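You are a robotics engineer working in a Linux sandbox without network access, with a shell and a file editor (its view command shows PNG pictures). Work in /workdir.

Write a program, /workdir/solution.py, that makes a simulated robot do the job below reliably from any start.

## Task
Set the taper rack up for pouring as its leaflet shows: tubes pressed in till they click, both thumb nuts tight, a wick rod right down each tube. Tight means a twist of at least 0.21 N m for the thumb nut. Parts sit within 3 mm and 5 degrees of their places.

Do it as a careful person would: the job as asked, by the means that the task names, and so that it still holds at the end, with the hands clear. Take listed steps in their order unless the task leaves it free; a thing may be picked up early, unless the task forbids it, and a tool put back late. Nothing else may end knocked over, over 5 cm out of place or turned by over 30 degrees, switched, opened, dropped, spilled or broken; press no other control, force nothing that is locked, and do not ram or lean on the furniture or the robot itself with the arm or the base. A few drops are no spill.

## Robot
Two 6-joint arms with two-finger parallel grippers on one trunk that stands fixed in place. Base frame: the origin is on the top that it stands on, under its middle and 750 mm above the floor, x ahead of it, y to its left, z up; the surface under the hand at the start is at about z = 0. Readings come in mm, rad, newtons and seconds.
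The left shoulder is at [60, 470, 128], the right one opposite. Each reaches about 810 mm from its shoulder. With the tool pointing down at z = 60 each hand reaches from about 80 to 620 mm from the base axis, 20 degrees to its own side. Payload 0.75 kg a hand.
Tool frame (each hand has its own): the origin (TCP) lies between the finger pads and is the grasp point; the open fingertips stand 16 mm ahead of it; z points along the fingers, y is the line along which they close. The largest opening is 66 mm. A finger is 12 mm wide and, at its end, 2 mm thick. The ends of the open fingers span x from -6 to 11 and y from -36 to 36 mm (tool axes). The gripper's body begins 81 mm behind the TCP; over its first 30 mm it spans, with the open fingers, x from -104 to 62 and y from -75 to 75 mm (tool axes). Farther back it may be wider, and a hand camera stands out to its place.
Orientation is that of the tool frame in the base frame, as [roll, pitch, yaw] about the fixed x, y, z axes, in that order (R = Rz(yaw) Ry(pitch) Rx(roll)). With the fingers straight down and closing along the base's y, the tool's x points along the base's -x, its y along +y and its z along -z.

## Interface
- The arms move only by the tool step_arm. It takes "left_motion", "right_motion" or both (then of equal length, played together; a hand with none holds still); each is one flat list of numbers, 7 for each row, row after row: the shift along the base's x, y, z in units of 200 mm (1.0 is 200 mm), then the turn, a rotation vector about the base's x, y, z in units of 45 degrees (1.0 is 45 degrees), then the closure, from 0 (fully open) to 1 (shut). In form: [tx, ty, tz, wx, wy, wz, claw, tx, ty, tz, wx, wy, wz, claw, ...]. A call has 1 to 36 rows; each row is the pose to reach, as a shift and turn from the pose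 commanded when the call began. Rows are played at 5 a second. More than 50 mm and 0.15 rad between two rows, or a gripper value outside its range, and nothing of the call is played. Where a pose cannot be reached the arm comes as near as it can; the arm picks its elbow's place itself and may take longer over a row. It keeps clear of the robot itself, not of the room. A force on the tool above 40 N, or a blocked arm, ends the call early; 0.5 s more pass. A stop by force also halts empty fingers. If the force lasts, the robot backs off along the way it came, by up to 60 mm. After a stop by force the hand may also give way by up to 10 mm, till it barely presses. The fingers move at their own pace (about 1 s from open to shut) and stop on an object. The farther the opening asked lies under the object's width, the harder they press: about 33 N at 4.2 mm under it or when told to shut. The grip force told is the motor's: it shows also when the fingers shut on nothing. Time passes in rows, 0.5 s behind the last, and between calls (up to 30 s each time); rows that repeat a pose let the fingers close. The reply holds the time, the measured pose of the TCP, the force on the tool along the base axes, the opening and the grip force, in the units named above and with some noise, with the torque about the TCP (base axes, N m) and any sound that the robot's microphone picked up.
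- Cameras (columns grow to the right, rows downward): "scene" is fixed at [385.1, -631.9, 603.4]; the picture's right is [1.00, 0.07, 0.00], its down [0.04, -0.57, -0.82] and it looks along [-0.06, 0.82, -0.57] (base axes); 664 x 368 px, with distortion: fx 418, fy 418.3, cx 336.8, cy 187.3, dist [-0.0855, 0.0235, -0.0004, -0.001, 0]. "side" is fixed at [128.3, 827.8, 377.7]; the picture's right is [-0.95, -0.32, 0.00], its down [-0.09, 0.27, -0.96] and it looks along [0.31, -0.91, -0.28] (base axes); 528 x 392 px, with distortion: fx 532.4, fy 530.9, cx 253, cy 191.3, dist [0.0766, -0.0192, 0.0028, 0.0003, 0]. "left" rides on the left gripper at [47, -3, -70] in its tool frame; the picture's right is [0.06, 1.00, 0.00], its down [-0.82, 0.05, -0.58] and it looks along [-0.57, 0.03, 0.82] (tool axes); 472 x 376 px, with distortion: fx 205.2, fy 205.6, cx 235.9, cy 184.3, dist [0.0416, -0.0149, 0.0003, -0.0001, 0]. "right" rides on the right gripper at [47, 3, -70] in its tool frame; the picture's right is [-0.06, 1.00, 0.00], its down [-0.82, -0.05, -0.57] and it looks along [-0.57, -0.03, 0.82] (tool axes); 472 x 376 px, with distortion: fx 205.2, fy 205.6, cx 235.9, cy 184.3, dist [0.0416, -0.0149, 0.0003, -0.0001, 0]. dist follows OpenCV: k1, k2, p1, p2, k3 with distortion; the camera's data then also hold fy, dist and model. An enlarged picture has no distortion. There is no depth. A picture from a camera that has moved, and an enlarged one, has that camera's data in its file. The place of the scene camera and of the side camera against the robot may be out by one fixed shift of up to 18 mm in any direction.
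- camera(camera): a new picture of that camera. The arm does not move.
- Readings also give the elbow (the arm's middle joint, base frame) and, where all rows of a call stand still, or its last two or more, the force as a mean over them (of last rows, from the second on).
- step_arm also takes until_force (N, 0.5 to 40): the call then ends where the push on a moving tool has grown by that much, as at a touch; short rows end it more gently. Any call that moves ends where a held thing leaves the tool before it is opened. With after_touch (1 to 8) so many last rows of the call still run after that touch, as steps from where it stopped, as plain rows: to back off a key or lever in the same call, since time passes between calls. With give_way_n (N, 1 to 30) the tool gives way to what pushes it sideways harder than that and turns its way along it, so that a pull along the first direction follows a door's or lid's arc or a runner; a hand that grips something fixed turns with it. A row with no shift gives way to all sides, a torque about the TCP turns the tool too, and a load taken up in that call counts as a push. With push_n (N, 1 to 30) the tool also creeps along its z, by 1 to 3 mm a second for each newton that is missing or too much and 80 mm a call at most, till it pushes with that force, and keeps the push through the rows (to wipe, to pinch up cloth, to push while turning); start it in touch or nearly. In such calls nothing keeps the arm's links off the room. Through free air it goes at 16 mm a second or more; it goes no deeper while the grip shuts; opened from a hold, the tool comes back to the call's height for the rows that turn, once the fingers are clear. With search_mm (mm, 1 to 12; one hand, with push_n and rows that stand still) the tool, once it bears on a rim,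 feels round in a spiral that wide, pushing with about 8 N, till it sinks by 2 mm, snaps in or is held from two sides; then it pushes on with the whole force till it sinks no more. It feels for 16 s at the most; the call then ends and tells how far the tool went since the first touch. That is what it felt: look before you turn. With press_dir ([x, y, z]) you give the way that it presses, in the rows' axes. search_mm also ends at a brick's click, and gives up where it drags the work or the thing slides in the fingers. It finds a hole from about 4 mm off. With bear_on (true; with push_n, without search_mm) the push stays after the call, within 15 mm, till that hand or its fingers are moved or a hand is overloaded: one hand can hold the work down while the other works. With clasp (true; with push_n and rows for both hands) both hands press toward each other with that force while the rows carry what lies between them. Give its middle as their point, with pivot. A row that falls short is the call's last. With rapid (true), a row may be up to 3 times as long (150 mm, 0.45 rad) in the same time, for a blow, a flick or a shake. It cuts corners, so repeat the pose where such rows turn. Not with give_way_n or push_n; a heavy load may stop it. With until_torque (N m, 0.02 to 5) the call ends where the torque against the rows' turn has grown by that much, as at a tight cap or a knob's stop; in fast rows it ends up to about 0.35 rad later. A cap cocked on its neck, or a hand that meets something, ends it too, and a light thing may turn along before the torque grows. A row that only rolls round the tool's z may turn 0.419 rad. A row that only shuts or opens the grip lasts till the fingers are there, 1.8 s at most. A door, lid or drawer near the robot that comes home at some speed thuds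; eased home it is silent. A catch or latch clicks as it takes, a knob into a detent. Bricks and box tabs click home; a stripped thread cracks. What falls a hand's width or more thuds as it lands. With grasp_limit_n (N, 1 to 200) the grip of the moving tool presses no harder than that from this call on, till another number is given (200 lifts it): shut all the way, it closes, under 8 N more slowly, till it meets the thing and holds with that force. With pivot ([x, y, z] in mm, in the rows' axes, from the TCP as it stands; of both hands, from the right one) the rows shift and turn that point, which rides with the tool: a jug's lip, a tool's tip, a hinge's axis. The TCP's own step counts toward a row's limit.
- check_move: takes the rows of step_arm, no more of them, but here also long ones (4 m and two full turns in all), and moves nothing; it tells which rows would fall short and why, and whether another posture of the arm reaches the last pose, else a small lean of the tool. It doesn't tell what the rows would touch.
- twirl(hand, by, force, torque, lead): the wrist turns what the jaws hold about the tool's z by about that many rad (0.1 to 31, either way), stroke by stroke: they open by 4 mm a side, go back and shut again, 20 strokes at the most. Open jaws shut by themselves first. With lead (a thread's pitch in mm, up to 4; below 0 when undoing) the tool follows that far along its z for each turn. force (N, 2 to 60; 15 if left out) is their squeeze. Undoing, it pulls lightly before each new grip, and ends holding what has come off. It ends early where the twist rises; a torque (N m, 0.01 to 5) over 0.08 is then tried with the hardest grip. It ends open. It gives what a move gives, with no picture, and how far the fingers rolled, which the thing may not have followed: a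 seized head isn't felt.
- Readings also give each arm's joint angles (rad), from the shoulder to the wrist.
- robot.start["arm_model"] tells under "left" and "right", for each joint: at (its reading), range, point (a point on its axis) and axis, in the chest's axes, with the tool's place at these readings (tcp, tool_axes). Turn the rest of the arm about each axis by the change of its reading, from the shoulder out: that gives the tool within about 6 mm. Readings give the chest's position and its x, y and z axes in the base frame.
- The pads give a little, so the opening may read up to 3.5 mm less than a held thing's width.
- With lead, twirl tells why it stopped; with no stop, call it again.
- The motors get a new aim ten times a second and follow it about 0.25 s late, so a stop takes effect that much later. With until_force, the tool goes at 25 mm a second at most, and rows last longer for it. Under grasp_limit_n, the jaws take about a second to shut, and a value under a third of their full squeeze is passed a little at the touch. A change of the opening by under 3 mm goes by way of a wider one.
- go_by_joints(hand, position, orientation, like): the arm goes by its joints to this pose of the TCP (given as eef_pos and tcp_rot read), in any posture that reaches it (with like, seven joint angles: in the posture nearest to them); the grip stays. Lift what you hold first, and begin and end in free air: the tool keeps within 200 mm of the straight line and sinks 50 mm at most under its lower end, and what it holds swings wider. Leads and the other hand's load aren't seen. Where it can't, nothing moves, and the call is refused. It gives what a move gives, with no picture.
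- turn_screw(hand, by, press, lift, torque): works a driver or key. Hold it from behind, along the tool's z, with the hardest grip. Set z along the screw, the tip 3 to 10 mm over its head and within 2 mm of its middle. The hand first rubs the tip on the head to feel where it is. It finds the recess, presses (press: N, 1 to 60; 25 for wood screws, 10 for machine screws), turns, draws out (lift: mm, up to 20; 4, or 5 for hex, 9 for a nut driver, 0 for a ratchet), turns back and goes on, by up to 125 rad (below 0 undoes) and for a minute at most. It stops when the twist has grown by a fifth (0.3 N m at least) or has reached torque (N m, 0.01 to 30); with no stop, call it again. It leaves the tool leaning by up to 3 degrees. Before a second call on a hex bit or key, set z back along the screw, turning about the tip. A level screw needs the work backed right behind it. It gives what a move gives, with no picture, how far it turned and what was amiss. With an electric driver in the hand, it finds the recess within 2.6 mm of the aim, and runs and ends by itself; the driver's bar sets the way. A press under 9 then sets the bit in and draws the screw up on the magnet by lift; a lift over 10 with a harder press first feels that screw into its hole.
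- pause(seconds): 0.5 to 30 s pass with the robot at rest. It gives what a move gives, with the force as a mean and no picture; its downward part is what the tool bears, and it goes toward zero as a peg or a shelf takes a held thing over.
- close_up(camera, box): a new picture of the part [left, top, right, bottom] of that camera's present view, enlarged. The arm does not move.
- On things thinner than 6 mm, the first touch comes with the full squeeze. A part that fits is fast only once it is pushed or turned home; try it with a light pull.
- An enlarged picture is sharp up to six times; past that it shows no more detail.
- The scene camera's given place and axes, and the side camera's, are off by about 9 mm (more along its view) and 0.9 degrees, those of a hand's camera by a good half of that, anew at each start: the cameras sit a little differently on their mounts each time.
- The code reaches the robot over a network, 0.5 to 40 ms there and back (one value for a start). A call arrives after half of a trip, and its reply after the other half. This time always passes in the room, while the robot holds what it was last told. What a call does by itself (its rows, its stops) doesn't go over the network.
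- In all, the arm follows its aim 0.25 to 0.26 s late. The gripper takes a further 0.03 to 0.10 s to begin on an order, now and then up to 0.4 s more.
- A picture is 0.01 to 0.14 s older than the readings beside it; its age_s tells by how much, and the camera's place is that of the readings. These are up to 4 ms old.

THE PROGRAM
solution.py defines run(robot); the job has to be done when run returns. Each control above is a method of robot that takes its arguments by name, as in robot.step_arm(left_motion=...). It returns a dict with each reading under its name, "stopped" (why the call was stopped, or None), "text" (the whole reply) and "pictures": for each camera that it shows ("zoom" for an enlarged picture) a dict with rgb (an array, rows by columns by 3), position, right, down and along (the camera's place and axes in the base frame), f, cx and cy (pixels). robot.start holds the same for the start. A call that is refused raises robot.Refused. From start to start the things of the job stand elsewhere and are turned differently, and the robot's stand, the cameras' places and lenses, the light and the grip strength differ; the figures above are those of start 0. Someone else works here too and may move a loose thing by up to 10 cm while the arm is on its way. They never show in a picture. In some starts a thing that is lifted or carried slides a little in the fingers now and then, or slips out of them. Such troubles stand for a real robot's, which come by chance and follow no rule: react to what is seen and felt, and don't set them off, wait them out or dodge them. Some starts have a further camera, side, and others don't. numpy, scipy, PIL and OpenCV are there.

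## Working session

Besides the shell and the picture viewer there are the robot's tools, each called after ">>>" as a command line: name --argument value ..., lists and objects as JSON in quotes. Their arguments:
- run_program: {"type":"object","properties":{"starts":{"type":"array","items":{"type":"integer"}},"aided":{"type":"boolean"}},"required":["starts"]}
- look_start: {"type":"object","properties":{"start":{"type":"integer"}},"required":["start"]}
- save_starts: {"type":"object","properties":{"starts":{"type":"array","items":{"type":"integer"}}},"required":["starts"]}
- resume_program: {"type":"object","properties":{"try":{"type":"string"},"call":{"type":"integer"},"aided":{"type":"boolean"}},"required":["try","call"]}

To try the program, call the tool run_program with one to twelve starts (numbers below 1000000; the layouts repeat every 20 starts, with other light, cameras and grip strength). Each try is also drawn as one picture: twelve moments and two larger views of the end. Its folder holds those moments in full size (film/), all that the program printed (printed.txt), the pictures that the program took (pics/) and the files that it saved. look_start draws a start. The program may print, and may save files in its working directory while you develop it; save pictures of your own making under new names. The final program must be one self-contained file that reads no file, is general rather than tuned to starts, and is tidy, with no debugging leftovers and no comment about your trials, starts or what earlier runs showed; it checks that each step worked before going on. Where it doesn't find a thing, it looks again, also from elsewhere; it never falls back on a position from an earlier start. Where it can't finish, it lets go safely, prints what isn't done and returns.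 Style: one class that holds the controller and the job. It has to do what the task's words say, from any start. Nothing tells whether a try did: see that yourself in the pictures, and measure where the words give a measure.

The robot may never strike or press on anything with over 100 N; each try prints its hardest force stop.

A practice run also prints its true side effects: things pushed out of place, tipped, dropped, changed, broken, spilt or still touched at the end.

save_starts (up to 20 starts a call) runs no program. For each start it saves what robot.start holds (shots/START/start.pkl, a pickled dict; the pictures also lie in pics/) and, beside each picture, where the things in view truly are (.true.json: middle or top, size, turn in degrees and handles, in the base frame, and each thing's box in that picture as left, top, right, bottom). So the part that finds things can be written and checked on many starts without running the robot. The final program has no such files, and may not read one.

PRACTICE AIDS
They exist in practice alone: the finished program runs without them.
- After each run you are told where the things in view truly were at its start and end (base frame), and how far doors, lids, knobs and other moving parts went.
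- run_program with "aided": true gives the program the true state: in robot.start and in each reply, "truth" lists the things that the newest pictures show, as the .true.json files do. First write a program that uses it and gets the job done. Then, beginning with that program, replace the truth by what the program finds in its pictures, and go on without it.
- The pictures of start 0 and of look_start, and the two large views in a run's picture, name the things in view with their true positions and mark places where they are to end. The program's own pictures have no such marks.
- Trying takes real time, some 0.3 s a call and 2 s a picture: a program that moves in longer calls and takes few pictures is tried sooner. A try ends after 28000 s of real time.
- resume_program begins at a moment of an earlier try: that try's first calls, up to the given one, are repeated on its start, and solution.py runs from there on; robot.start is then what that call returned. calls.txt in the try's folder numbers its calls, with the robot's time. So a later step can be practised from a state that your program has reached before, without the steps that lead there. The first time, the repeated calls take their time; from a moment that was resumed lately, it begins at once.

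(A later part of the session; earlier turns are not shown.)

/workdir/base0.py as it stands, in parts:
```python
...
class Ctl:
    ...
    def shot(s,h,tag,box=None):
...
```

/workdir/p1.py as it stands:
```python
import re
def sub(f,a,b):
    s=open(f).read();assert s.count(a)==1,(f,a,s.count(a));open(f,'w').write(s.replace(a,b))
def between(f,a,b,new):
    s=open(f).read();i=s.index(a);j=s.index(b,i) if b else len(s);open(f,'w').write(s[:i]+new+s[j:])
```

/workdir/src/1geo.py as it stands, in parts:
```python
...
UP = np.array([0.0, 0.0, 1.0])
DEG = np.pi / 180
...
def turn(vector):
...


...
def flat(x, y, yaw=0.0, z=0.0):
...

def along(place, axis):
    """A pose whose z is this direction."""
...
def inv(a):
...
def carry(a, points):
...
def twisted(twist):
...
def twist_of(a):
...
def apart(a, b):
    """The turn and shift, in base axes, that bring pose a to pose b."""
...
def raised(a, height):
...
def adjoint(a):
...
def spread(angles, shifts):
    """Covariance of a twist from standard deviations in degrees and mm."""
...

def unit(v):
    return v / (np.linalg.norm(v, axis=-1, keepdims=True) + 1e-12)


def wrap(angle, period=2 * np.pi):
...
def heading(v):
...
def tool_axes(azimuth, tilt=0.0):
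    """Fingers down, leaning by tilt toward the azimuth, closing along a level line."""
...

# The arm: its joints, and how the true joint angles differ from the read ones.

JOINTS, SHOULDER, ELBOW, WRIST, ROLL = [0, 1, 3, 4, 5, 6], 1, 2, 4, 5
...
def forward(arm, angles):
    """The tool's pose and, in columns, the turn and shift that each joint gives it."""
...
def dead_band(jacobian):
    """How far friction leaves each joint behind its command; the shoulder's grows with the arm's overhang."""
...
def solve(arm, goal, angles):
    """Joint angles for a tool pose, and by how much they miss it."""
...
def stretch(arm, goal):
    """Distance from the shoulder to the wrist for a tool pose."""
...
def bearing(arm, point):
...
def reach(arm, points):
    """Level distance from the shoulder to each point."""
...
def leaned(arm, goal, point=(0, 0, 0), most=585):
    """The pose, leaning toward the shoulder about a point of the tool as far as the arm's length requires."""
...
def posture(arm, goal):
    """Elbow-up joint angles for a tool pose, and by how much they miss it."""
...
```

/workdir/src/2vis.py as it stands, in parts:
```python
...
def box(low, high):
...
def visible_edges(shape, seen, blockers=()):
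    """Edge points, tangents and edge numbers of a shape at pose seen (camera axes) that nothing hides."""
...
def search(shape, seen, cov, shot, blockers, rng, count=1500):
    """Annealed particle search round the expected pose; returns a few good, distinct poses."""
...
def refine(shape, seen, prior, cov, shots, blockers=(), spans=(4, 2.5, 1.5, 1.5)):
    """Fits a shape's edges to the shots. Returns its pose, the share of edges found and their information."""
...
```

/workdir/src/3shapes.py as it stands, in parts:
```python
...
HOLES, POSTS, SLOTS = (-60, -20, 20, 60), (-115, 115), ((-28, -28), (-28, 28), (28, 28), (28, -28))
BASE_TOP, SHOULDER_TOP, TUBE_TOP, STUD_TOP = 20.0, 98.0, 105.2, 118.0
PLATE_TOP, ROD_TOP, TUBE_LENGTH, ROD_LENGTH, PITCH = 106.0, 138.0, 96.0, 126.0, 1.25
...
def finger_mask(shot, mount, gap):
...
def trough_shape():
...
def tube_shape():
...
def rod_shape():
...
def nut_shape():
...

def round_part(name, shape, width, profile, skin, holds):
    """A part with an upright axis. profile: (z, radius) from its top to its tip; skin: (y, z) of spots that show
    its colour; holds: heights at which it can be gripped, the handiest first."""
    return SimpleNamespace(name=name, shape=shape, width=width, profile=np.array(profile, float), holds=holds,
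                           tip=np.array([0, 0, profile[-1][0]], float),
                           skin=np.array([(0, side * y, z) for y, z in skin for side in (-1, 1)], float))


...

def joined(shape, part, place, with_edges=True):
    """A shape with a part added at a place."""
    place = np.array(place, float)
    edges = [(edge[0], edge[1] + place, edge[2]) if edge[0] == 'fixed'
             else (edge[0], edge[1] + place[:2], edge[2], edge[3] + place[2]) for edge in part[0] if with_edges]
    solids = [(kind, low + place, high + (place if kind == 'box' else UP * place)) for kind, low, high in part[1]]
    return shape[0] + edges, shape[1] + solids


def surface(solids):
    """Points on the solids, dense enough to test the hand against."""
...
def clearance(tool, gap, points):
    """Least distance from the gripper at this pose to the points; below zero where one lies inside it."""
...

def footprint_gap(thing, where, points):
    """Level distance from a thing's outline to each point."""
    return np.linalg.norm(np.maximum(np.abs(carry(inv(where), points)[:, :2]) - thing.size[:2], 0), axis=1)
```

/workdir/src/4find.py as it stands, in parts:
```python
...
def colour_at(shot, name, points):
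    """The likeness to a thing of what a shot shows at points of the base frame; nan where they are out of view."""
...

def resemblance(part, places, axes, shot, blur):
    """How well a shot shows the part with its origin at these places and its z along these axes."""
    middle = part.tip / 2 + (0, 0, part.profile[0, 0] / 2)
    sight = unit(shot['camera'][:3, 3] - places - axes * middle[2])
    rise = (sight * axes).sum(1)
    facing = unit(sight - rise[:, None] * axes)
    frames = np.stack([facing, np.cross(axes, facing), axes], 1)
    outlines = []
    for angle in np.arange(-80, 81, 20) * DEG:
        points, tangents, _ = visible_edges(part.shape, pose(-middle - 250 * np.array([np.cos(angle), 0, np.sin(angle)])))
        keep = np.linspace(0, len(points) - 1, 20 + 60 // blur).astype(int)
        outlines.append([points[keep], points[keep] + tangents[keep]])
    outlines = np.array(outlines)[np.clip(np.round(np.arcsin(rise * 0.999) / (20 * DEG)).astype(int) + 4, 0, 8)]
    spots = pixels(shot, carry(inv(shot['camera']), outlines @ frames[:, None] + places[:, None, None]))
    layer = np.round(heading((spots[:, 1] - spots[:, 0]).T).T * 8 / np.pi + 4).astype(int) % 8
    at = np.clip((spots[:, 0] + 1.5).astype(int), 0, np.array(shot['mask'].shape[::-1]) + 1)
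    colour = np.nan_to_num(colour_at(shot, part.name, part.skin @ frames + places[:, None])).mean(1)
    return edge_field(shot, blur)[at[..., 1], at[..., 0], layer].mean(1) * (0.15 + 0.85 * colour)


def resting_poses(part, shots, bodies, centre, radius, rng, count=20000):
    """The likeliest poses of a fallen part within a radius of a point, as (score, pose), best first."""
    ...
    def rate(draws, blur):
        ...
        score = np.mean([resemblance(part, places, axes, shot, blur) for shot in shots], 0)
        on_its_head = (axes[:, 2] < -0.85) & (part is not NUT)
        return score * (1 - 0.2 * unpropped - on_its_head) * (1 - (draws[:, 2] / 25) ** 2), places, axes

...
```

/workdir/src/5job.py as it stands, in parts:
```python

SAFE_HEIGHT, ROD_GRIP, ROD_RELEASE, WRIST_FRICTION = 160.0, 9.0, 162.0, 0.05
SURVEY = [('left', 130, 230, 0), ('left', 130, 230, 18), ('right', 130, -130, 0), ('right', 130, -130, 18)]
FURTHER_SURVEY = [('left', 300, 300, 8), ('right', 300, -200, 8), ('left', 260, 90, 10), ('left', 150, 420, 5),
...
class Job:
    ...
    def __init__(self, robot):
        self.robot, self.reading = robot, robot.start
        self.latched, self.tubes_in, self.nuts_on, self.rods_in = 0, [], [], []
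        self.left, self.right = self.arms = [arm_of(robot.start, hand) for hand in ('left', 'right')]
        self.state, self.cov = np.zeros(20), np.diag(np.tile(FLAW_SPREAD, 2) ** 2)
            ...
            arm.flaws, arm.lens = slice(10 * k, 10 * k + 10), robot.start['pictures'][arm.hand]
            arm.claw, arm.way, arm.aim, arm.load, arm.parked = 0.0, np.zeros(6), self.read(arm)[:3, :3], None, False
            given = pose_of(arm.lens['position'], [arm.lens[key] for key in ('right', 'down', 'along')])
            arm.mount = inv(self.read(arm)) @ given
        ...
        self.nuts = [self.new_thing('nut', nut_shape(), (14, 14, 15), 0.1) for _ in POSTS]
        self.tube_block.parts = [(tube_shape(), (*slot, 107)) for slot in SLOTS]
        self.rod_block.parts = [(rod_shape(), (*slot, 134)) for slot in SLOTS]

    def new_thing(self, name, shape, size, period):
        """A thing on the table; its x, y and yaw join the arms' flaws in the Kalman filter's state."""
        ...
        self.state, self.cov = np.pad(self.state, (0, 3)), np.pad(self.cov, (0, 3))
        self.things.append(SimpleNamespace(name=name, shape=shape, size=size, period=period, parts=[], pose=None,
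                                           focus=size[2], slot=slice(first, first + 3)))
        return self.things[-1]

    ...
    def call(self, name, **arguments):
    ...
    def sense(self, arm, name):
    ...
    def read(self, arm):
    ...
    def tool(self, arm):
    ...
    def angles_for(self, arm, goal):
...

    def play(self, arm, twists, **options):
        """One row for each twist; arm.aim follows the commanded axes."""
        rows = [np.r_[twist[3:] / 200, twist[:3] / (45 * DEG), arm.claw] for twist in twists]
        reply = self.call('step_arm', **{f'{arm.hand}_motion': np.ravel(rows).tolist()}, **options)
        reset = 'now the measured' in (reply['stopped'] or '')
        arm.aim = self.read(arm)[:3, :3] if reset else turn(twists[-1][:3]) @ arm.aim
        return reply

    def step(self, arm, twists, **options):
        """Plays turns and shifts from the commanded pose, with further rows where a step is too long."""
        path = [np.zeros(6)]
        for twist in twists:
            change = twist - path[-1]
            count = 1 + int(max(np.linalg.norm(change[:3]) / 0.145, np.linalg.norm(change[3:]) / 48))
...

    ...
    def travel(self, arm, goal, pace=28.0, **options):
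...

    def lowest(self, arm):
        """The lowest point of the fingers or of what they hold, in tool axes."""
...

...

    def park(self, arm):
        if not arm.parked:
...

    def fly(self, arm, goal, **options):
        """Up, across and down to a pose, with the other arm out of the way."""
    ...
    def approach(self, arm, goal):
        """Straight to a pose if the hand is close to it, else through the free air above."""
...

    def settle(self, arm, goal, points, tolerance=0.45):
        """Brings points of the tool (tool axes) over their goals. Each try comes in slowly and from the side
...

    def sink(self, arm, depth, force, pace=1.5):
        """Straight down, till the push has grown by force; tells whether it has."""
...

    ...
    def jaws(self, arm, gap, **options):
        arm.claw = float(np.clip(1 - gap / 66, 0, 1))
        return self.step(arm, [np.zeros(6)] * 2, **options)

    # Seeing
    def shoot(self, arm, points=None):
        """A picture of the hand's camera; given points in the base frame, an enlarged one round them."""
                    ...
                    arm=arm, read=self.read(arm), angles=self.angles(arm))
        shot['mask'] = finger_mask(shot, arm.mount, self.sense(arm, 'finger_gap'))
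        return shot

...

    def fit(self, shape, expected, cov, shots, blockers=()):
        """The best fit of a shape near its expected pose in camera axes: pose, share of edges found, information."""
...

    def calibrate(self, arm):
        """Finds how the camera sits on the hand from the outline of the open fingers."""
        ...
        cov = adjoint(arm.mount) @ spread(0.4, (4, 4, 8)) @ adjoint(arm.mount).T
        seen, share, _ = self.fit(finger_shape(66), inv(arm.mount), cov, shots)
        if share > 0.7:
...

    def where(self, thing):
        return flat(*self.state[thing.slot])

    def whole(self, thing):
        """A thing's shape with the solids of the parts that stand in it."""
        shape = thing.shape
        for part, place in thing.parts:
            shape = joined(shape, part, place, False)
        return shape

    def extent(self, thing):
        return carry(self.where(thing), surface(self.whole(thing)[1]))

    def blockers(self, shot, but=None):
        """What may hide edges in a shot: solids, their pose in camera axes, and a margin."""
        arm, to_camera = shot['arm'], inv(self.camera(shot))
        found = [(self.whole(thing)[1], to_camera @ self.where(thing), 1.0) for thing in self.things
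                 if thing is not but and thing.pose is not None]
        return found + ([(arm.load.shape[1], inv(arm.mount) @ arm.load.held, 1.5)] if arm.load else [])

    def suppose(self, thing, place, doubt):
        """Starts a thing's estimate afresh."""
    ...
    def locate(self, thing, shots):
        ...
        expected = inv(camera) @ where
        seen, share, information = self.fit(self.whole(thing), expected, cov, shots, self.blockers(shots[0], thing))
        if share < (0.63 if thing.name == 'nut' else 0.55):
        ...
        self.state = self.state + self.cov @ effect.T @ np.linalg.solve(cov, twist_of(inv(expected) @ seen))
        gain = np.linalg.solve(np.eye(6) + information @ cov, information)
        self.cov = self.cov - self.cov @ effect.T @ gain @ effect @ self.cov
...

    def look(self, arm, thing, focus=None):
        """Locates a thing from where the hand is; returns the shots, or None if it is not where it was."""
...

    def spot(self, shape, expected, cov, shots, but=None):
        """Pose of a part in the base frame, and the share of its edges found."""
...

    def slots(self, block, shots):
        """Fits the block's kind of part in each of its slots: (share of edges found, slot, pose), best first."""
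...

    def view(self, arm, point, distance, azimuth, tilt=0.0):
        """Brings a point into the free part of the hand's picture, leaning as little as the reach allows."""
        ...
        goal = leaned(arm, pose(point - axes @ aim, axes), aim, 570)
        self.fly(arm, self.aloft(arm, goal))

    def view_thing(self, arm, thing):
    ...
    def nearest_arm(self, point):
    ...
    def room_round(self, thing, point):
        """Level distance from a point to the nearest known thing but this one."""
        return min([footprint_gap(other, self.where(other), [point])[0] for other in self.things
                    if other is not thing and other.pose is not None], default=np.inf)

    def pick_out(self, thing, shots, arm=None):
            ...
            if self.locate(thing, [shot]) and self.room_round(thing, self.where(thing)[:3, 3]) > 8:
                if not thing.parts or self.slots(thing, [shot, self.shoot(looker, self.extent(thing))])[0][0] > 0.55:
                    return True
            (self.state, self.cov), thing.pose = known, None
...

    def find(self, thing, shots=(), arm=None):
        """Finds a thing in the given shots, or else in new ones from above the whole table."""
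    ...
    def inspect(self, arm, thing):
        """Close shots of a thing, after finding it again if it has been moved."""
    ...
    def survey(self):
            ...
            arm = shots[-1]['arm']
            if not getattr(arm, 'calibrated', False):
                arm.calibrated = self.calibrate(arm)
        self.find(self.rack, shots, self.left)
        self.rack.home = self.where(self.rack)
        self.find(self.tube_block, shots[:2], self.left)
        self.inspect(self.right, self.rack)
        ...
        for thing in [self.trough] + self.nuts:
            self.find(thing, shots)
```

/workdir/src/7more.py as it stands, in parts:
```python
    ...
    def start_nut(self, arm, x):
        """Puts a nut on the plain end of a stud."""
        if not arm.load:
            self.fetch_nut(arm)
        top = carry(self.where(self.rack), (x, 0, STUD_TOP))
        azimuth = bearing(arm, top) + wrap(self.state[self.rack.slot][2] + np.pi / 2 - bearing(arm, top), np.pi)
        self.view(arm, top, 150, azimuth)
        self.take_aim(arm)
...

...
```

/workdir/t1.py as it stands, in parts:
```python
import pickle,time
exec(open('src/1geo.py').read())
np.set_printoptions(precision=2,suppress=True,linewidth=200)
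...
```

```bash
cd /workdir; export OMP_NUM_THREADS=1 OPENBLAS_NUM_THREADS=1; cat > p3.py <<'E'
from p1 import *
f='src/3shapes.py'
between(f,'def round_part(','def joined(','''def round_part(name, shape, width, profile, skin, holds, **more):
    """profile: (z, radius) from the part's top to its tip; skin: (y, z) of spots that show its colour;
    holds: heights at which it can be gripped, the usual one first."""
    return SimpleNamespace(name=name, shape=shape, width=width, profile=np.array(profile, float), holds=holds,
                           tip=UP * profile[-1][0], middle=UP * (profile[0][0] + profile[-1][0]) / 2,
                           skin=np.array([(0, side * y, z) for y, z in skin for side in (-1, 1)], float), **more)


# For tubes and rods also: the height of the top when let go in the rack, the room needed above that, the arm's
# longest stretch there, the tool's tilts in degrees, and the jaws' opening in the block and in the rack.
TUBE = round_part('tube', tube_shape(), 22, [(0, 11), (-85, 11), (-86, 7), (-TUBE_LENGTH, 6)],
                  [(5, -45), (5, -15), (5, -75)], (-15, -26, -42, -58, -74),
                  level=TUBE_TOP, headroom=30, most=580, tilts=range(0, 56, 5), gaps=(40, 30))
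ROD = round_part('rod', rod_shape(), 12, [(0, 6), (-50, 6), (-ROD_LENGTH, 1.5)],
                 [(2, -9), (2, -4), (2, -14), (3, -36), (3, -41)], (-9,),
                 level=163.0, headroom=65, most=610, tilts=range(15, 56, 5), gaps=(26, 26))
NUT = round_part('nut', nut_shape(), 27.8, [(16, 13.5), (4.7, 13.5), (4.6, 8), (0, 8)], [(9, 10)], (10.3,))
TROUGH = SimpleNamespace(name='trough', shape=trough_shape(), width=49.6, tip=0 * UP)


''')
sub(f,'def footprint_gap(','''def hand_corners(tool):
    """The corners of the gripper's body and of its camera."""
    return carry(tool, [(-104, -75, -81), (-104, 75, -81), (62, -75, -81), (62, 75, -81), (74, 0, -56)])


def footprint_gap(''')
f='src/4find.py'
sub(f,"    middle = part.tip / 2 + (0, 0, part.profile[0, 0] / 2)\n","")
sub(f,"places - axes * middle[2])","places - axes * part.middle[2])")
sub(f,"""        points, tangents, _ = visible_edges(part.shape, pose(-middle - 250 * np.array([np.cos(angle), 0, np.sin(angle)])))
""","""        eye = part.middle + 250 * np.array([np.cos(angle), 0, np.sin(angle)])
        points, tangents, _ = visible_edges(part.shape, pose(-eye))
""")
sub(f,"""        on_its_head = (axes[:, 2] < -0.85) & (part is not NUT)
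        return score * (1 - 0.2 * unpropped - on_its_head) *""","""        absurd = (axes[:, 2] < -0.85) & (part is not NUT) | (gaps.min(1) < -119)
        return score * (1 - 0.2 * unpropped - absurd) *""")

f='src/5job.py'
sub(f,"SAFE_HEIGHT, ROD_GRIP, ROD_RELEASE, WRIST_FRICTION = 160.0, 9.0, 162.0, 0.05","SAFE_HEIGHT, WRIST_FRICTION, TIGHT = 160.0, 0.05, 0.225")
sub(f,"        self.latched, self.tubes_in, self.nuts_on, self.rods_in = 0, [], [], []\n","""        self.tubes_in, self.trough_on, self.nuts_on, self.nuts_tight, self.rods_in = [], False, [], [], []
        self.latched, self.lost, self.area = 0, {}, None
""")
sub(f,"""            arm.claw, arm.way, arm.aim, arm.load, arm.parked = 0.0, np.zeros(6), self.read(arm)[:3, :3], None, False
""","""            arm.claw, arm.way, arm.aim = 0.0, np.zeros(6), self.read(arm)[:3, :3]
            arm.load, arm.parked, arm.calibrated = None, False, False
""")
between(f,"        self.tube_block.parts = [(tube","    def new_thing","""        for block, part, top in ((self.tube_block, TUBE, 107), (self.rod_block, ROD, 134)):
            block.part, block.slots = part, [(*slot, top) for slot in SLOTS]
            block.filled = list(block.slots)

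""")
sub(f,"""period=period, parts=[], pose=None,
                                           focus=size[2], slot=slice(first, first + 3)))""","""period=period, part=None, filled=[],
                                           pose=None, focus=size[2], index=slice(first, first + 3)))""")
between(f,'    def play(','    def step(','''    def play(self, arm, twists, **options):
        """One row for each twist. Keeps track of the commanded axes, and of what the fingers hold."""
        rows, before = [np.r_[twist[3:] / 200, twist[:3] / (45 * DEG), arm.claw] for twist in twists], self.read(arm)
        reply = self.call('step_arm', **{f'{arm.hand}_motion': np.ravel(rows).tolist()}, **options)
        reset = 'now the measured' in (reply['stopped'] or '')
        arm.aim = self.read(arm)[:3, :3] if reset else turn(twists[-1][:3]) @ arm.aim
        if arm.load and self.sense(arm, 'finger_gap') < arm.load.part.width - 6:
            name, arm.load = arm.load.part.name, None
            self.lost[name] = (before + self.read(arm))[:3, 3] / 2 * (1, 1, 0)
            raise RuntimeError(f'the {name} has left the fingers')
        return reply

''')
between(f,'    def lowest(','    def park(','''    def tip(self, arm):
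        """The end of the fingers or of what they hold, in tool axes."""
        return carry(arm.load.held, arm.load.part.tip) if arm.load else 16 * UP

    def aloft(self, arm, goal):
        """The pose over this one at which the hand and its load pass above everything, however they turn."""
        tip = self.tip(arm)
        return leaned(arm, raised(goal, max(0, SAFE_HEIGHT + np.linalg.norm(tip) - goal[2, 3])), tip)

    def rise(self, arm):
        if self.tool(arm)[2, 3] - np.linalg.norm(self.tip(arm)) < SAFE_HEIGHT - 15:
            self.travel(arm, self.aloft(arm, self.tool(arm)))

''')
between(f,'    def settle(','    def sink(','''    def settle(self, arm, goal, points, tolerance=0.5):
        """Brings points of the tool (tool axes) over their goals. Each try comes in slowly and from the side
        that the joints turn from on the way down, so that their friction acts alike every time."""
        down = np.where(self.angles_for(arm, raised(goal, -10)) > self.angles_for(arm, goal), 1, -1)
        down[SHOULDER] = 1
        for gain in (1, 1, 0.8, 0.6) + 8 * (0.45,):
            here, jacobian = forward(arm, self.angles(arm))
            band = dead_band(jacobian)
            angles = self.angles(arm) + gain * (self.angles_for(arm, goal) - self.angles(arm)) + (down - arm.way) * band
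            reply = self.step(arm, [apart(here, forward(arm, angles - down * (2 * band + 0.016) * share)[0])
                                    for share in (1, 1, 0.7, 0.45, 0.25, 0.1, 0, 0)])
            arm.way = down
            if reply['stopped'] or self.sense(arm, 'ft_force')[2] > 8:
                raise RuntimeError('the hand met something in its way')
            miss = np.atleast_2d(carry(self.tool(arm), points) - carry(goal, points))
            if np.linalg.norm(miss[:, :2], axis=1).max() < tolerance and np.abs(miss[:, 2]).max() < 1 + 2 * tolerance:
                return
            tolerance *= 1.12
        raise RuntimeError('the hand does not come to rest where it should')

''')
sub(f,"""        return self.step(arm, [np.zeros(6)] * 2, **options)
""","""        if self.step(arm, [np.zeros(6)] * 2, **options)['stopped'] and gap > 0:
            self.step(arm, [np.zeros(6)] * 2)
""")
sub(f,"""        shot['mask'] = finger_mask(shot, arm.mount, self.sense(arm, 'finger_gap'))
""","""        shot['mask'], shot['camera'] = finger_mask(shot, arm.mount, self.sense(arm, 'finger_gap')), self.camera(shot)
""")
between(f,'    def fit(','    def calibrate(','''    def fit(self, shape, expected, covs, shots, blockers=()):
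        """The best fit of a shape near its expected pose in camera axes: pose, share of edges found, information.
        Each further covariance allows for a mishap, and its fit counts only if it is clearly better."""
        best = None
        for cov in covs:
            starts = [expected] + search(shape, expected, cov, shots[0], blockers, self.rng)
            fit = max((refine(shape, start, expected, cov, shots[:1], blockers) for start in starts), key=lambda fit: fit[1])
            if len(shots) > 1:
                fit = refine(shape, fit[0], expected, cov, shots, blockers)
            if best is None or fit[1] > best[1] + 0.05:
                best = fit
        return best

''')
sub(f,"inv(arm.mount), cov, shots)","inv(arm.mount), [cov], shots)")
between(f,'    def whole(','    def extent(','''    def whole(self, thing):
        """A thing's shape with the solids of the parts that stand in it."""
        shape = thing.shape
        for slot in thing.filled:
            shape = joined(shape, thing.part.shape, slot, False)
        return shape

    def known(self, but=None):
        return [thing for thing in self.things if thing is not but and thing.pose is not None]

''')
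sub(f,"""1.0) for thing in self.things
                 if thing is not but and thing.pose is not None]
        return found + ([(arm.load.shape[1],""","""1.0) for thing in self.known(but)]
        return found + ([(arm.load.part.shape[1],""")
between(f,"        seen, share, information = self.fit(self.whole(thing)","        gain = np.linalg.solve(np.eye(6)","""        covs = [cov, cov + SLID] if thing.period > 2 else [cov]
        seen, share, information = self.fit(self.whole(thing), expected, covs, shots, self.blockers(shots[0], thing))
        change = twist_of(inv(expected) @ seen)
        if share < (0.63 if thing.name == 'nut' else 0.55) or change @ np.linalg.solve(cov, change) > 45:
            return False
        self.state = self.state + self.cov @ effect.T @ np.linalg.solve(cov, change)
""")
sub(f,"SURVEY = [('left', 130","SLID = spread(0, (40, 0, 0))  # a long thing that lies elsewhere along its own length still shows most of its edges\nSURVEY = [('left', 130")
between(f,'    def spot(','    def view(','''    def spot(self, shape, expected, covs, shots, but=None):
        """Pose of a part in the base frame, and the share of its edges found."""
        camera = self.camera(shots[0])
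        seen, share, _ = self.fit(shape, inv(camera) @ expected, covs, shots, self.blockers(shots[0], but))
        return camera @ seen, share

    def standing(self, block, shots):
        """The parts that stand in a block, as (slot, pose), the clearest first."""
        filled, found, lean = block.filled, [], 1.5 if block.part is ROD else 0.7
        for slot in block.slots:
            cov = about(UP * (block.size[2] - slot[2]), spread((lean, lean, 0.01), (0.6, 0.6, 0.5)))
            block.filled = [other for other in block.slots if other != slot]
            where, share = self.spot(block.part.shape, block.pose @ pose(slot), [cov], shots)
            if share > 0.54 and (block.part is not ROD or shows_colour(shots[-1], ROD, where)):
                found.append((share, slot, where))
        block.filled = filled
        return [entry[1:] for entry in sorted(found, key=lambda entry: -entry[0])]

''')
sub(f,"""        self.fly(arm, self.aloft(arm, goal))
""","""        if not arm.load:
            self.rise(arm)
            arm.claw = 0.0
        self.fly(arm, self.aloft(arm, goal))
""")
sub(f,"""[point])[0] for other in self.things
                    if other is not thing and other.pose is not None], default=np.inf)""","""[point])[0] for other in self.known(thing)], default=np.inf)""")
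sub(f,"""                if not thing.parts or self.slots(thing, [shot, self.shoot(looker, self.extent(thing))])[0][0] > 0.55:
                    return True""","""                if not thing.filled or self.standing(thing, [shot, self.shoot(looker, self.extent(thing))]):
                    thing.home = self.where(thing)
                    return True""")
sub(f,"if not getattr(arm, 'calibrated', False):","if not arm.calibrated:")
sub(f,"        self.rack.home = self.where(self.rack)\n","")
sub(f,"""            self.find(thing, shots)
""","""            self.find(thing, shots)
        self.area = np.percentile(self.obstacles()[:, :2], (0, 100), 0)
""")
s=open(f).read().replace('thing.slot','thing.index');open(f,'w').write(s)
sub('src/1geo.py','def unit(v):','''def about(point, cov):
    """The covariance of a pose, from that of the same pose taken at one of its points."""
    return adjoint(pose(point)) @ cov @ adjoint(pose(point)).T


def unit(v):''')
sub('src/1geo.py','''# The arm: its joints''','''def lean_of(held):
    """The tilt of the tool at which a part that lies like this in the fingers is upright."""
    return np.arctan2(-held[0, 2], -held[2, 2])


# The arm: its joints''')
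sub('src/4find.py','def resemblance(','''def shows_colour(shot, part, where):
    return np.nan_to_num(colour_at(shot, part.name, carry(where, part.skin[:6]))).mean() > 0.4


def resemblance(''')
E
python3 p3.py
cat > src/6steps.py <<'E'

    # Planning where the hand goes

    def obstacles(self, but=None, axis=None):
        """Points on everything that stands on the table, but for one thing and for what is gripped at an upright axis."""
        points = np.vstack([self.extent(thing) for thing in self.known(but)])
        return points if axis is None else points[np.linalg.norm(points[:, :2] - axis[:2], axis=1) > 13]

    def best_pose(self, arm, poses, gap, points, most=580, height=0):
        """Of (cost, pose) pairs, the cheapest one that the arm reaches, also that much higher, with room for the hand."""
        best = np.inf, None
        for cost, goal in sorted(poses, key=lambda pair: pair[0]):
            length = stretch(arm, raised(goal, height))
            cost += max(0, length - 555) / 40
            if length < most and cost < best[0]:
                near = points[np.linalg.norm(points - goal[:3, 3], axis=1) < 200]
                room = min(clearance(raised(goal, z), gap, near) for z in (0, 12, 30, 60))
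                cost += max(0, 9 - room) / 3 + 10 * (room < 1)
                if cost < best[0]:
                    angles, miss = posture(arm, goal)
                    cost += 3 * max(0, 0.4 - angles[WRIST])
                    if miss < 1 and angles[ELBOW] < 2.75 and cost < best[0]:
                        best = cost, goal
        return best

    def around(self, arm, point, tilts, span=150):
        """(cost, pose) pairs for the TCP at a point, facing all ways, with these tilts in degrees."""
        return [(abs(off) / 120 + tilt / 40, pose(point, tool_axes(bearing(arm, point) + off * DEG, tilt * DEG)))
                for tilt in tilts for off in range(-span, span + 1, 10)]

    def upright(self, arm, goal, seat):
        """The tool pose nearest to goal that holds the part along the seat's z with its tip at the seat."""
        axis = goal[:3, :3] @ arm.load.held[:3, 2]
        axes = turn(unit(np.cross(axis, seat[:3, 2])) * np.arccos(min(1, axis @ seat[:3, 2]))) @ goal[:3, :3]
        return pose(seat[:3, 3] - axes @ self.tip(arm), axes)

    # Gripping and carrying

    def grasp(self, arm, goal, gap, part, where, thing=None, doubt=spread(0.6, 1.8)):
        """Comes down on a part that is at pose where, shuts the fingers and checks what they hold."""
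        grip, low = inv(where) @ goal, carry(goal, 16 * UP)[2] < 12
        hold = grip[:3, 3] if thing else UP * grip[2, 3]
        self.rise(arm) if np.linalg.norm(apart(self.tool(arm), goal)[3:5]) > 15 else None
        arm.claw = 1 - gap / 66
        self.approach(arm, leaned(arm, raised(goal, 45)))
        shots, cov = [self.shoot(arm), self.shoot(arm, carry(where, surface(part.shape[1])))], about(hold, doubt)
        seen, share = self.spot(part.shape, where, [cov, cov + SLID] if part is TROUGH else [cov], shots, thing)
        if share < 0.45 or np.linalg.norm(carry(seen, hold) - carry(where, hold)) > 5 * np.sqrt(doubt[3, 3]):
            raise RuntimeError(f'the {part.name} is no longer where it was seen')
        goal = pose(carry(seen, grip[:3, 3]), turn(UP * apart(where, seen)[2]) @ goal[:3, :3])
        self.settle(arm, leaned(arm, raised(goal, 34)), (0, 0, 0), 1.0)
        stopped, miss = self.travel(arm, goal, 6, until_force=10)['stopped'], apart(goal, self.tool(arm))[3:]
        if stopped and miss[2] > 4:
            raise RuntimeError('the fingers met something on the way down')
        if np.linalg.norm(miss[:2]) > 2.5 and not stopped and not low:
            self.settle(arm, goal, (0, 0, 0), 1.3)
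        self.jaws(arm, 0, grasp_limit_n=200)
        if not part.width - 5.5 < self.sense(arm, 'finger_gap') < part.width + 2:
            raise RuntimeError(f'the fingers did not shut on the {part.name}')
        held = inv(self.tool(arm)) @ seen
        held[1, 3] -= carry(held, hold)[1]
        arm.load = SimpleNamespace(part=part, held=held, source=self.tool(arm), sound=True)

    def lift(self, arm, height):
        self.travel(arm, leaned(arm, raised(self.tool(arm), height), self.tip(arm), 595), 7)

    def carrier(self):
        return next((arm for arm in self.arms if arm.load), None)

    def check_load(self, arm, shots, cov):
        """Measures how the part lies in the fingers, where it may have slid or swung."""
        load = arm.load
        covs = [about(inv(load.held)[:3, 3], one) for one in (cov, cov + spread((0, 7, 0), (3, 0, 10)))]
        seen, share, _ = self.fit(load.part.shape, inv(arm.mount) @ load.held, covs, shots)
        if share > 0.45:
            load.held = arm.mount @ seen

    def shoot_load(self, arm):
        return self.shoot(arm, carry(self.tool(arm) @ arm.load.held, surface(arm.load.part.shape[1])))

    def release(self, arm, gap, height=45):
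        arm.load = None
        self.jaws(arm, gap)
        self.lift(arm, height)

    def set_down(self, arm, goal):
        """Lowers the load toward a tool pose till it stands on something, and lets go. Returns the part's pose."""
        self.fly(arm, leaned(arm, raised(goal, 20), self.tip(arm)), until_force=8)
        self.settle(arm, raised(goal, 15), self.tip(arm), 1.0)
        self.sink(arm, 28, 5)
        where = self.tool(arm) @ arm.load.held
        self.release(arm, min(66, arm.load.part.width + 14))
        return where

    def free_places(self, arms):
        """Places on the table with room all round and in easy reach of these arms, the best first."""
        points = self.obstacles()
        places = np.array([(x, y, 0) for x in range(140, 381, 30) for y in np.arange(*self.area[:, 1] + (80, -80), 30)])
        room = np.array([(np.linalg.norm(points[:, :2] - place[:2], axis=1) - points[:, 2] * 0.7).min() for place in places])
        lengths = np.array([reach(arm, places) for arm in arms])
        merit = np.minimum(room, 70) - np.maximum(np.abs(lengths - 400) - 130, 0).sum(0) - lengths.sum(0) / 100
        return places[np.argsort(-merit)]

    # The rack: drawn a little toward the robot where its posts or holes are out of easy reach

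    def on_rack(self, x, z):
        return self.rack.pose @ pose((x, 0, z))

    def add_to_rack(self, part, x, z):
        self.rack.shape = joined(self.rack.shape, part.shape, (x, 0, z))

    def look_at_rack(self, arm, focus=None):
        shots = self.look(arm, self.rack, focus)
        if not shots:
            self.inspect(arm, self.rack)
            raise RuntimeError('the rack was not where it had been seen')
        return shots

    def check_seat(self, arm, part, x, z, cov):
        """The pose of a part that should sit on the rack at x and z, or None if it does not show near there."""
        seat = self.on_rack(x, z)
        corners = surface(part.shape[1])
        corners = corners[corners[:, 2] > -40]
        shots = [self.shoot(arm), self.shoot(arm, carry(seat, np.vstack([corners + 25 * UP, 1.5 * corners])))]
        where, share = self.spot(part.shape, seat, [cov], shots[::-1])
        return where if (shows_colour(shots[1], part, where) if part is ROD else share > 0.5) else None

    def strain(self, where):
        """By how much the work on a rack that stands there lies beyond the arms' easy reach."""
        posts, holes = (carry(where, [(x, 0, 0) for x in xs]) for xs in (POSTS, HOLES))
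        rods = self.where(self.rod_block)[:3, 3]
        far = [np.min([reach(arm, posts) for arm in self.arms], 0).max(), reach(self.left, holes).max(),
               np.min([np.maximum(reach(arm, holes), reach(arm, rods)) for arm in self.arms], 0).max()]
        return np.maximum(np.array(far) - (527, 605, 700), 0) @ (2, 1, 1)

    def plan_swing(self):
        """The post to draw and the rack's pose once it has swung round its other end; None to leave the rack."""
        rack, here, points = self.rack, self.where(self.rack), self.obstacles(but=self.rack)
        fingers = carry(self.where(self.trough), [(0, -45, 0), (0, 45, 0)])
        points = np.vstack([points, fingers])
        gap = footprint_gap(rack, here, points).min()
        plans = [(self.strain(here) - 30, None)]
        for x, way in itertools.product(POSTS, (-1, 1)):
            heel = here @ pose((-1.1 * x, 0, 0))
            for angle in range(2, 25):
                there = heel @ flat(0, 0, way * angle * DEG) @ inv(heel) @ here
                off, room = apart(rack.home, there), footprint_gap(rack, there, points).min()
                if room < min(gap, 4) or np.linalg.norm(off[3:]) > 43 or abs(off[2]) > 24 * DEG:
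                    break
                plans.append((self.strain(there) + 0.3 * angle + 0.8 * max(0, min(gap, 20) - room), (x, there)))
        return min(plans, key=lambda plan: plan[0])[1]

    def plan_post(self, arm, x):
        point = self.on_rack(x, 46)[:3, 3]
        return self.best_pose(arm, self.around(arm, point, range(10, 46, 5), 90), 44, self.obstacles(axis=point), height=45)

    def swing_rack(self):
        rack = self.rack
        for _ in range(3):
            plan = self.plan_swing()
            if plan is None:
                return
            arm = min(self.arms, key=lambda arm: self.plan_post(arm, plan[0])[0])
            self.inspect(arm, rack)
            x, place = self.plan_swing() or plan
            pick = self.plan_post(arm, x)[1]
            if pick is None:
                return
            self.grasp(arm, pick, 44, SimpleNamespace(name='rack', shape=rack.shape, width=16), rack.pose, rack)
            held, arm.load = arm.load.held, None
            goal = raised(place @ inv(held), 2)
            for _ in range(3):
                left = apart(self.tool(arm), goal)
                if np.linalg.norm(left[3:5]) < 4 or self.step(arm, np.linspace(0 * left, left, 16)[1:], until_force=25)['stopped']:
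                    break
            change = apart(self.where(rack), self.tool(arm) @ held)[[3, 4, 2]]
            self.suppose(rack, self.state[rack.index] + change, (8, 8, 0.08))
            self.release(arm, 60)
            self.inspect(arm, rack)

    # Parts that have fallen

    def scan(self, part, point, distance, radius):
        """Likely poses of a fallen part round a point, as (score, pose), and the two shots that show them."""
        arm, shots = self.nearest_arm(point), []
        for side in (-1, 1):
            self.view(arm, point, distance, bearing(arm, point) + side * 35 * DEG, 15 * DEG)
            size = radius + np.ptp(part.profile[:, 0]) / 2
            shots.append(self.shoot(arm, point + surface([box([-size] * 3, (size, size, 0))]) if size < 120 else None))
        bodies = [(self.whole(thing)[1], self.where(thing)) for thing in self.known()]
        return resting_poses(part, shots, bodies, point, radius + abs(part.skin[0, 2] - part.middle[2]), self.rng), shots

    def confirm(self, part, point):
        """The pose of a fallen part that shows clearly from both sides near a point, else None."""
        found, shots = self.scan(part, point, 230, 25)
        best = 0.62, None
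        for score, where in found[:5]:
            cov = about(part.middle, spread((3, 3, 0.01), 3))
            fits = [self.spot(part.shape, where, [cov], [shot]) for shot in shots]
            share = (sum(fit[1] for fit in fits) + min(fit[1] for fit in fits)) / 3 + (score - found[0][0]) / 2
            if score > 0.17 and share > best[0]:
                best = share, fits[0][0] @ twisted(twist_of(inv(fits[0][0]) @ fits[1][0]) / 2)
        return best[1]

    def seek(self, part, everywhere=True):
        """The pose of a fallen part, looked for where it was lost and then all over the table; None if unseen."""
        start, tried = self.lost.get(part.name, np.r_[self.area.mean(0), 0]), []
        points = [np.array([x, y, 0]) for x in (130, 280, 430) for y in np.linspace(*self.area[:, 1], 5)]
        for point in [start] + everywhere * sorted(points, key=lambda point: np.linalg.norm(point - start)):
            limit = len(tried) + 3
            for score, where in self.scan(part, point, 350, 150)[0]:
                middle = carry(where, part.middle)
                if score > 0.13 and len(tried) < limit and all(np.linalg.norm((middle - other)[:2]) > 25 for other in tried):
                    tried.append(middle)
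                    where = self.confirm(part, middle)
                    if where is not None:
                        self.lost[part.name] = carry(where, part.middle) * (1, 1, 0)
                        return where
        return None

    def grips(self, part, where, lean, hold, gap, rolls=range(0, 360, 12)):
        """(cost, pose) pairs for the hand across a part that lies anyhow. lean: the tool's tilt were the part upright.
        The fingertips stay above the part's underside, and the hand above the table and among the job's things."""
        where, found = along(where[:3, 3], where[:3, 2]), []
        point = carry(where, UP * hold)
        floor = point[2] - part.width / 2 * np.hypot(*where[:2, 2]) - 20 * max(0, abs(where[2, 2]) - 0.7)
        for roll in rolls:
            axes = where[:3, :3] @ tool_axes(roll * DEG, lean * DEG)
            if axes[2, 2] < -0.7:
                ends = [(x, y, 16) for x in (-3, 9) for y in (-gap / 2, gap / 2)] @ axes.T
                back = max(0, max(floor, 0) + 0.5 - point[2] - ends[:, 2].min()) / -axes[2, 2]
                goal = pose(point - back * axes[:, 2], axes)
                corners = hand_corners(goal)
                beyond = np.r_[corners[:, :2] - self.area[1], self.area[0] - corners[:, :2] - (200, 0)].max()
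                if back < 14 and corners[:, 2].min() > 6:
                    found.append((max(0, beyond) / 15 + 3 * abs(axes[2, 1]) + back / 14, goal))
        return found

    def plan_grip(self, arm, part, where, choices):
        """Cost and tool pose of the best grip on a fallen part, of choices of (cost, lean, hold)."""
        gap = part.width + 16
        poses = [(cost + more + abs(wrap(heading(-goal[:3, 0]) - bearing(arm, goal[:3, 3]))) / 4, goal)
                 for cost, lean, hold in choices for more, goal in self.grips(part, where, lean, hold, gap)]
        return self.best_pose(arm, poses, gap, self.obstacles(), 590, 45)

    def pick_up(self, arm, part, where, goal):
        self.grasp(arm, goal, part.width + 16, part, where, doubt=spread((1.5, 1.5, 0.01), 3))
        arm.load.sound = False
        self.lift(arm, 45)

    def plan_shift(self, part, where):
        """Cost, arm and tool pose for taking a fallen part anyhow: a nut nearly along its axis, others across it."""
        choices = [(abs(lean) / 10 if part is NUT else abs(abs(lean) - 90) / 20, lean, hold)
                   for lean in range(-145, 146, 5 if part is NUT else 15) for hold in part.holds]
        plans = [(*self.plan_grip(arm, part, where, choices), arm) for arm in self.arms]
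        return min(plans, key=lambda plan: plan[0] + reach(plan[2], where[:3, 3]) / 200)

    def lay_down(self, arm, taker, choices=()):
        """Sets the load on a free place: a nut as upright as the hand can lean, a tube or rod on its side and
        so turned that the arm taker can grip it with one of these choices."""
        part, held, points = arm.load.part, arm.load.held, self.obstacles()
        lean, poses = lean_of(held), []
        tilt = np.clip(lean if part is NUT else lean - np.sign(lean) * np.pi / 2, -38 * DEG, 38 * DEG)
        for place in self.free_places([arm, taker])[:4 if part is NUT else 24]:
            for off in range(-160, 161, 20):
                goal = pose(axes=tool_axes(bearing(arm, place) + off * DEG, tilt))
                core = carry(goal @ held, part.profile[:, :1] * UP)
                lowest = (core[:, 2] - part.profile[:, 1] * np.hypot(*(goal @ held)[:2, 2])).min()
                goal = pose(place - carry(goal @ held, part.middle) * (1, 1, 0) - UP * lowest) @ goal
                ends = carry(goal @ held, np.linspace(*part.profile[[0, -1], 0], 7)[:, None] * UP)
                cost = abs(off) / 120 + max(0, 45 - np.linalg.norm(points[:, None, :2] - ends[:, :2], axis=2).min()) / 5
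                if choices and cost < 6:
                    lying = along(ends[0] * (1, 1, 0) + UP * part.width / 2, unit((ends[0] - ends[-1]) * (1, 1, 0)))
                    grips = [grip for _, *choice in choices for grip in self.grips(part, lying, *choice, 30, (0, 180))]
                    cost += self.best_pose(taker, grips[:1], part.width + 16, points, 570, 45)[0]
                poses += [(cost, goal)] * (cost < 6 or not choices or np.isfinite(cost))
        goal = self.best_pose(arm, poses, part.width + 14, points, 590, 45)[1]
        if goal is None:
            raise RuntimeError(f'there is no place to set the {part.name} down')
        self.lost[part.name] = carry(goal @ held, part.middle) * (1, 1, 0)
        return self.set_down(arm, goal)
E
```

```text
(no output)
```

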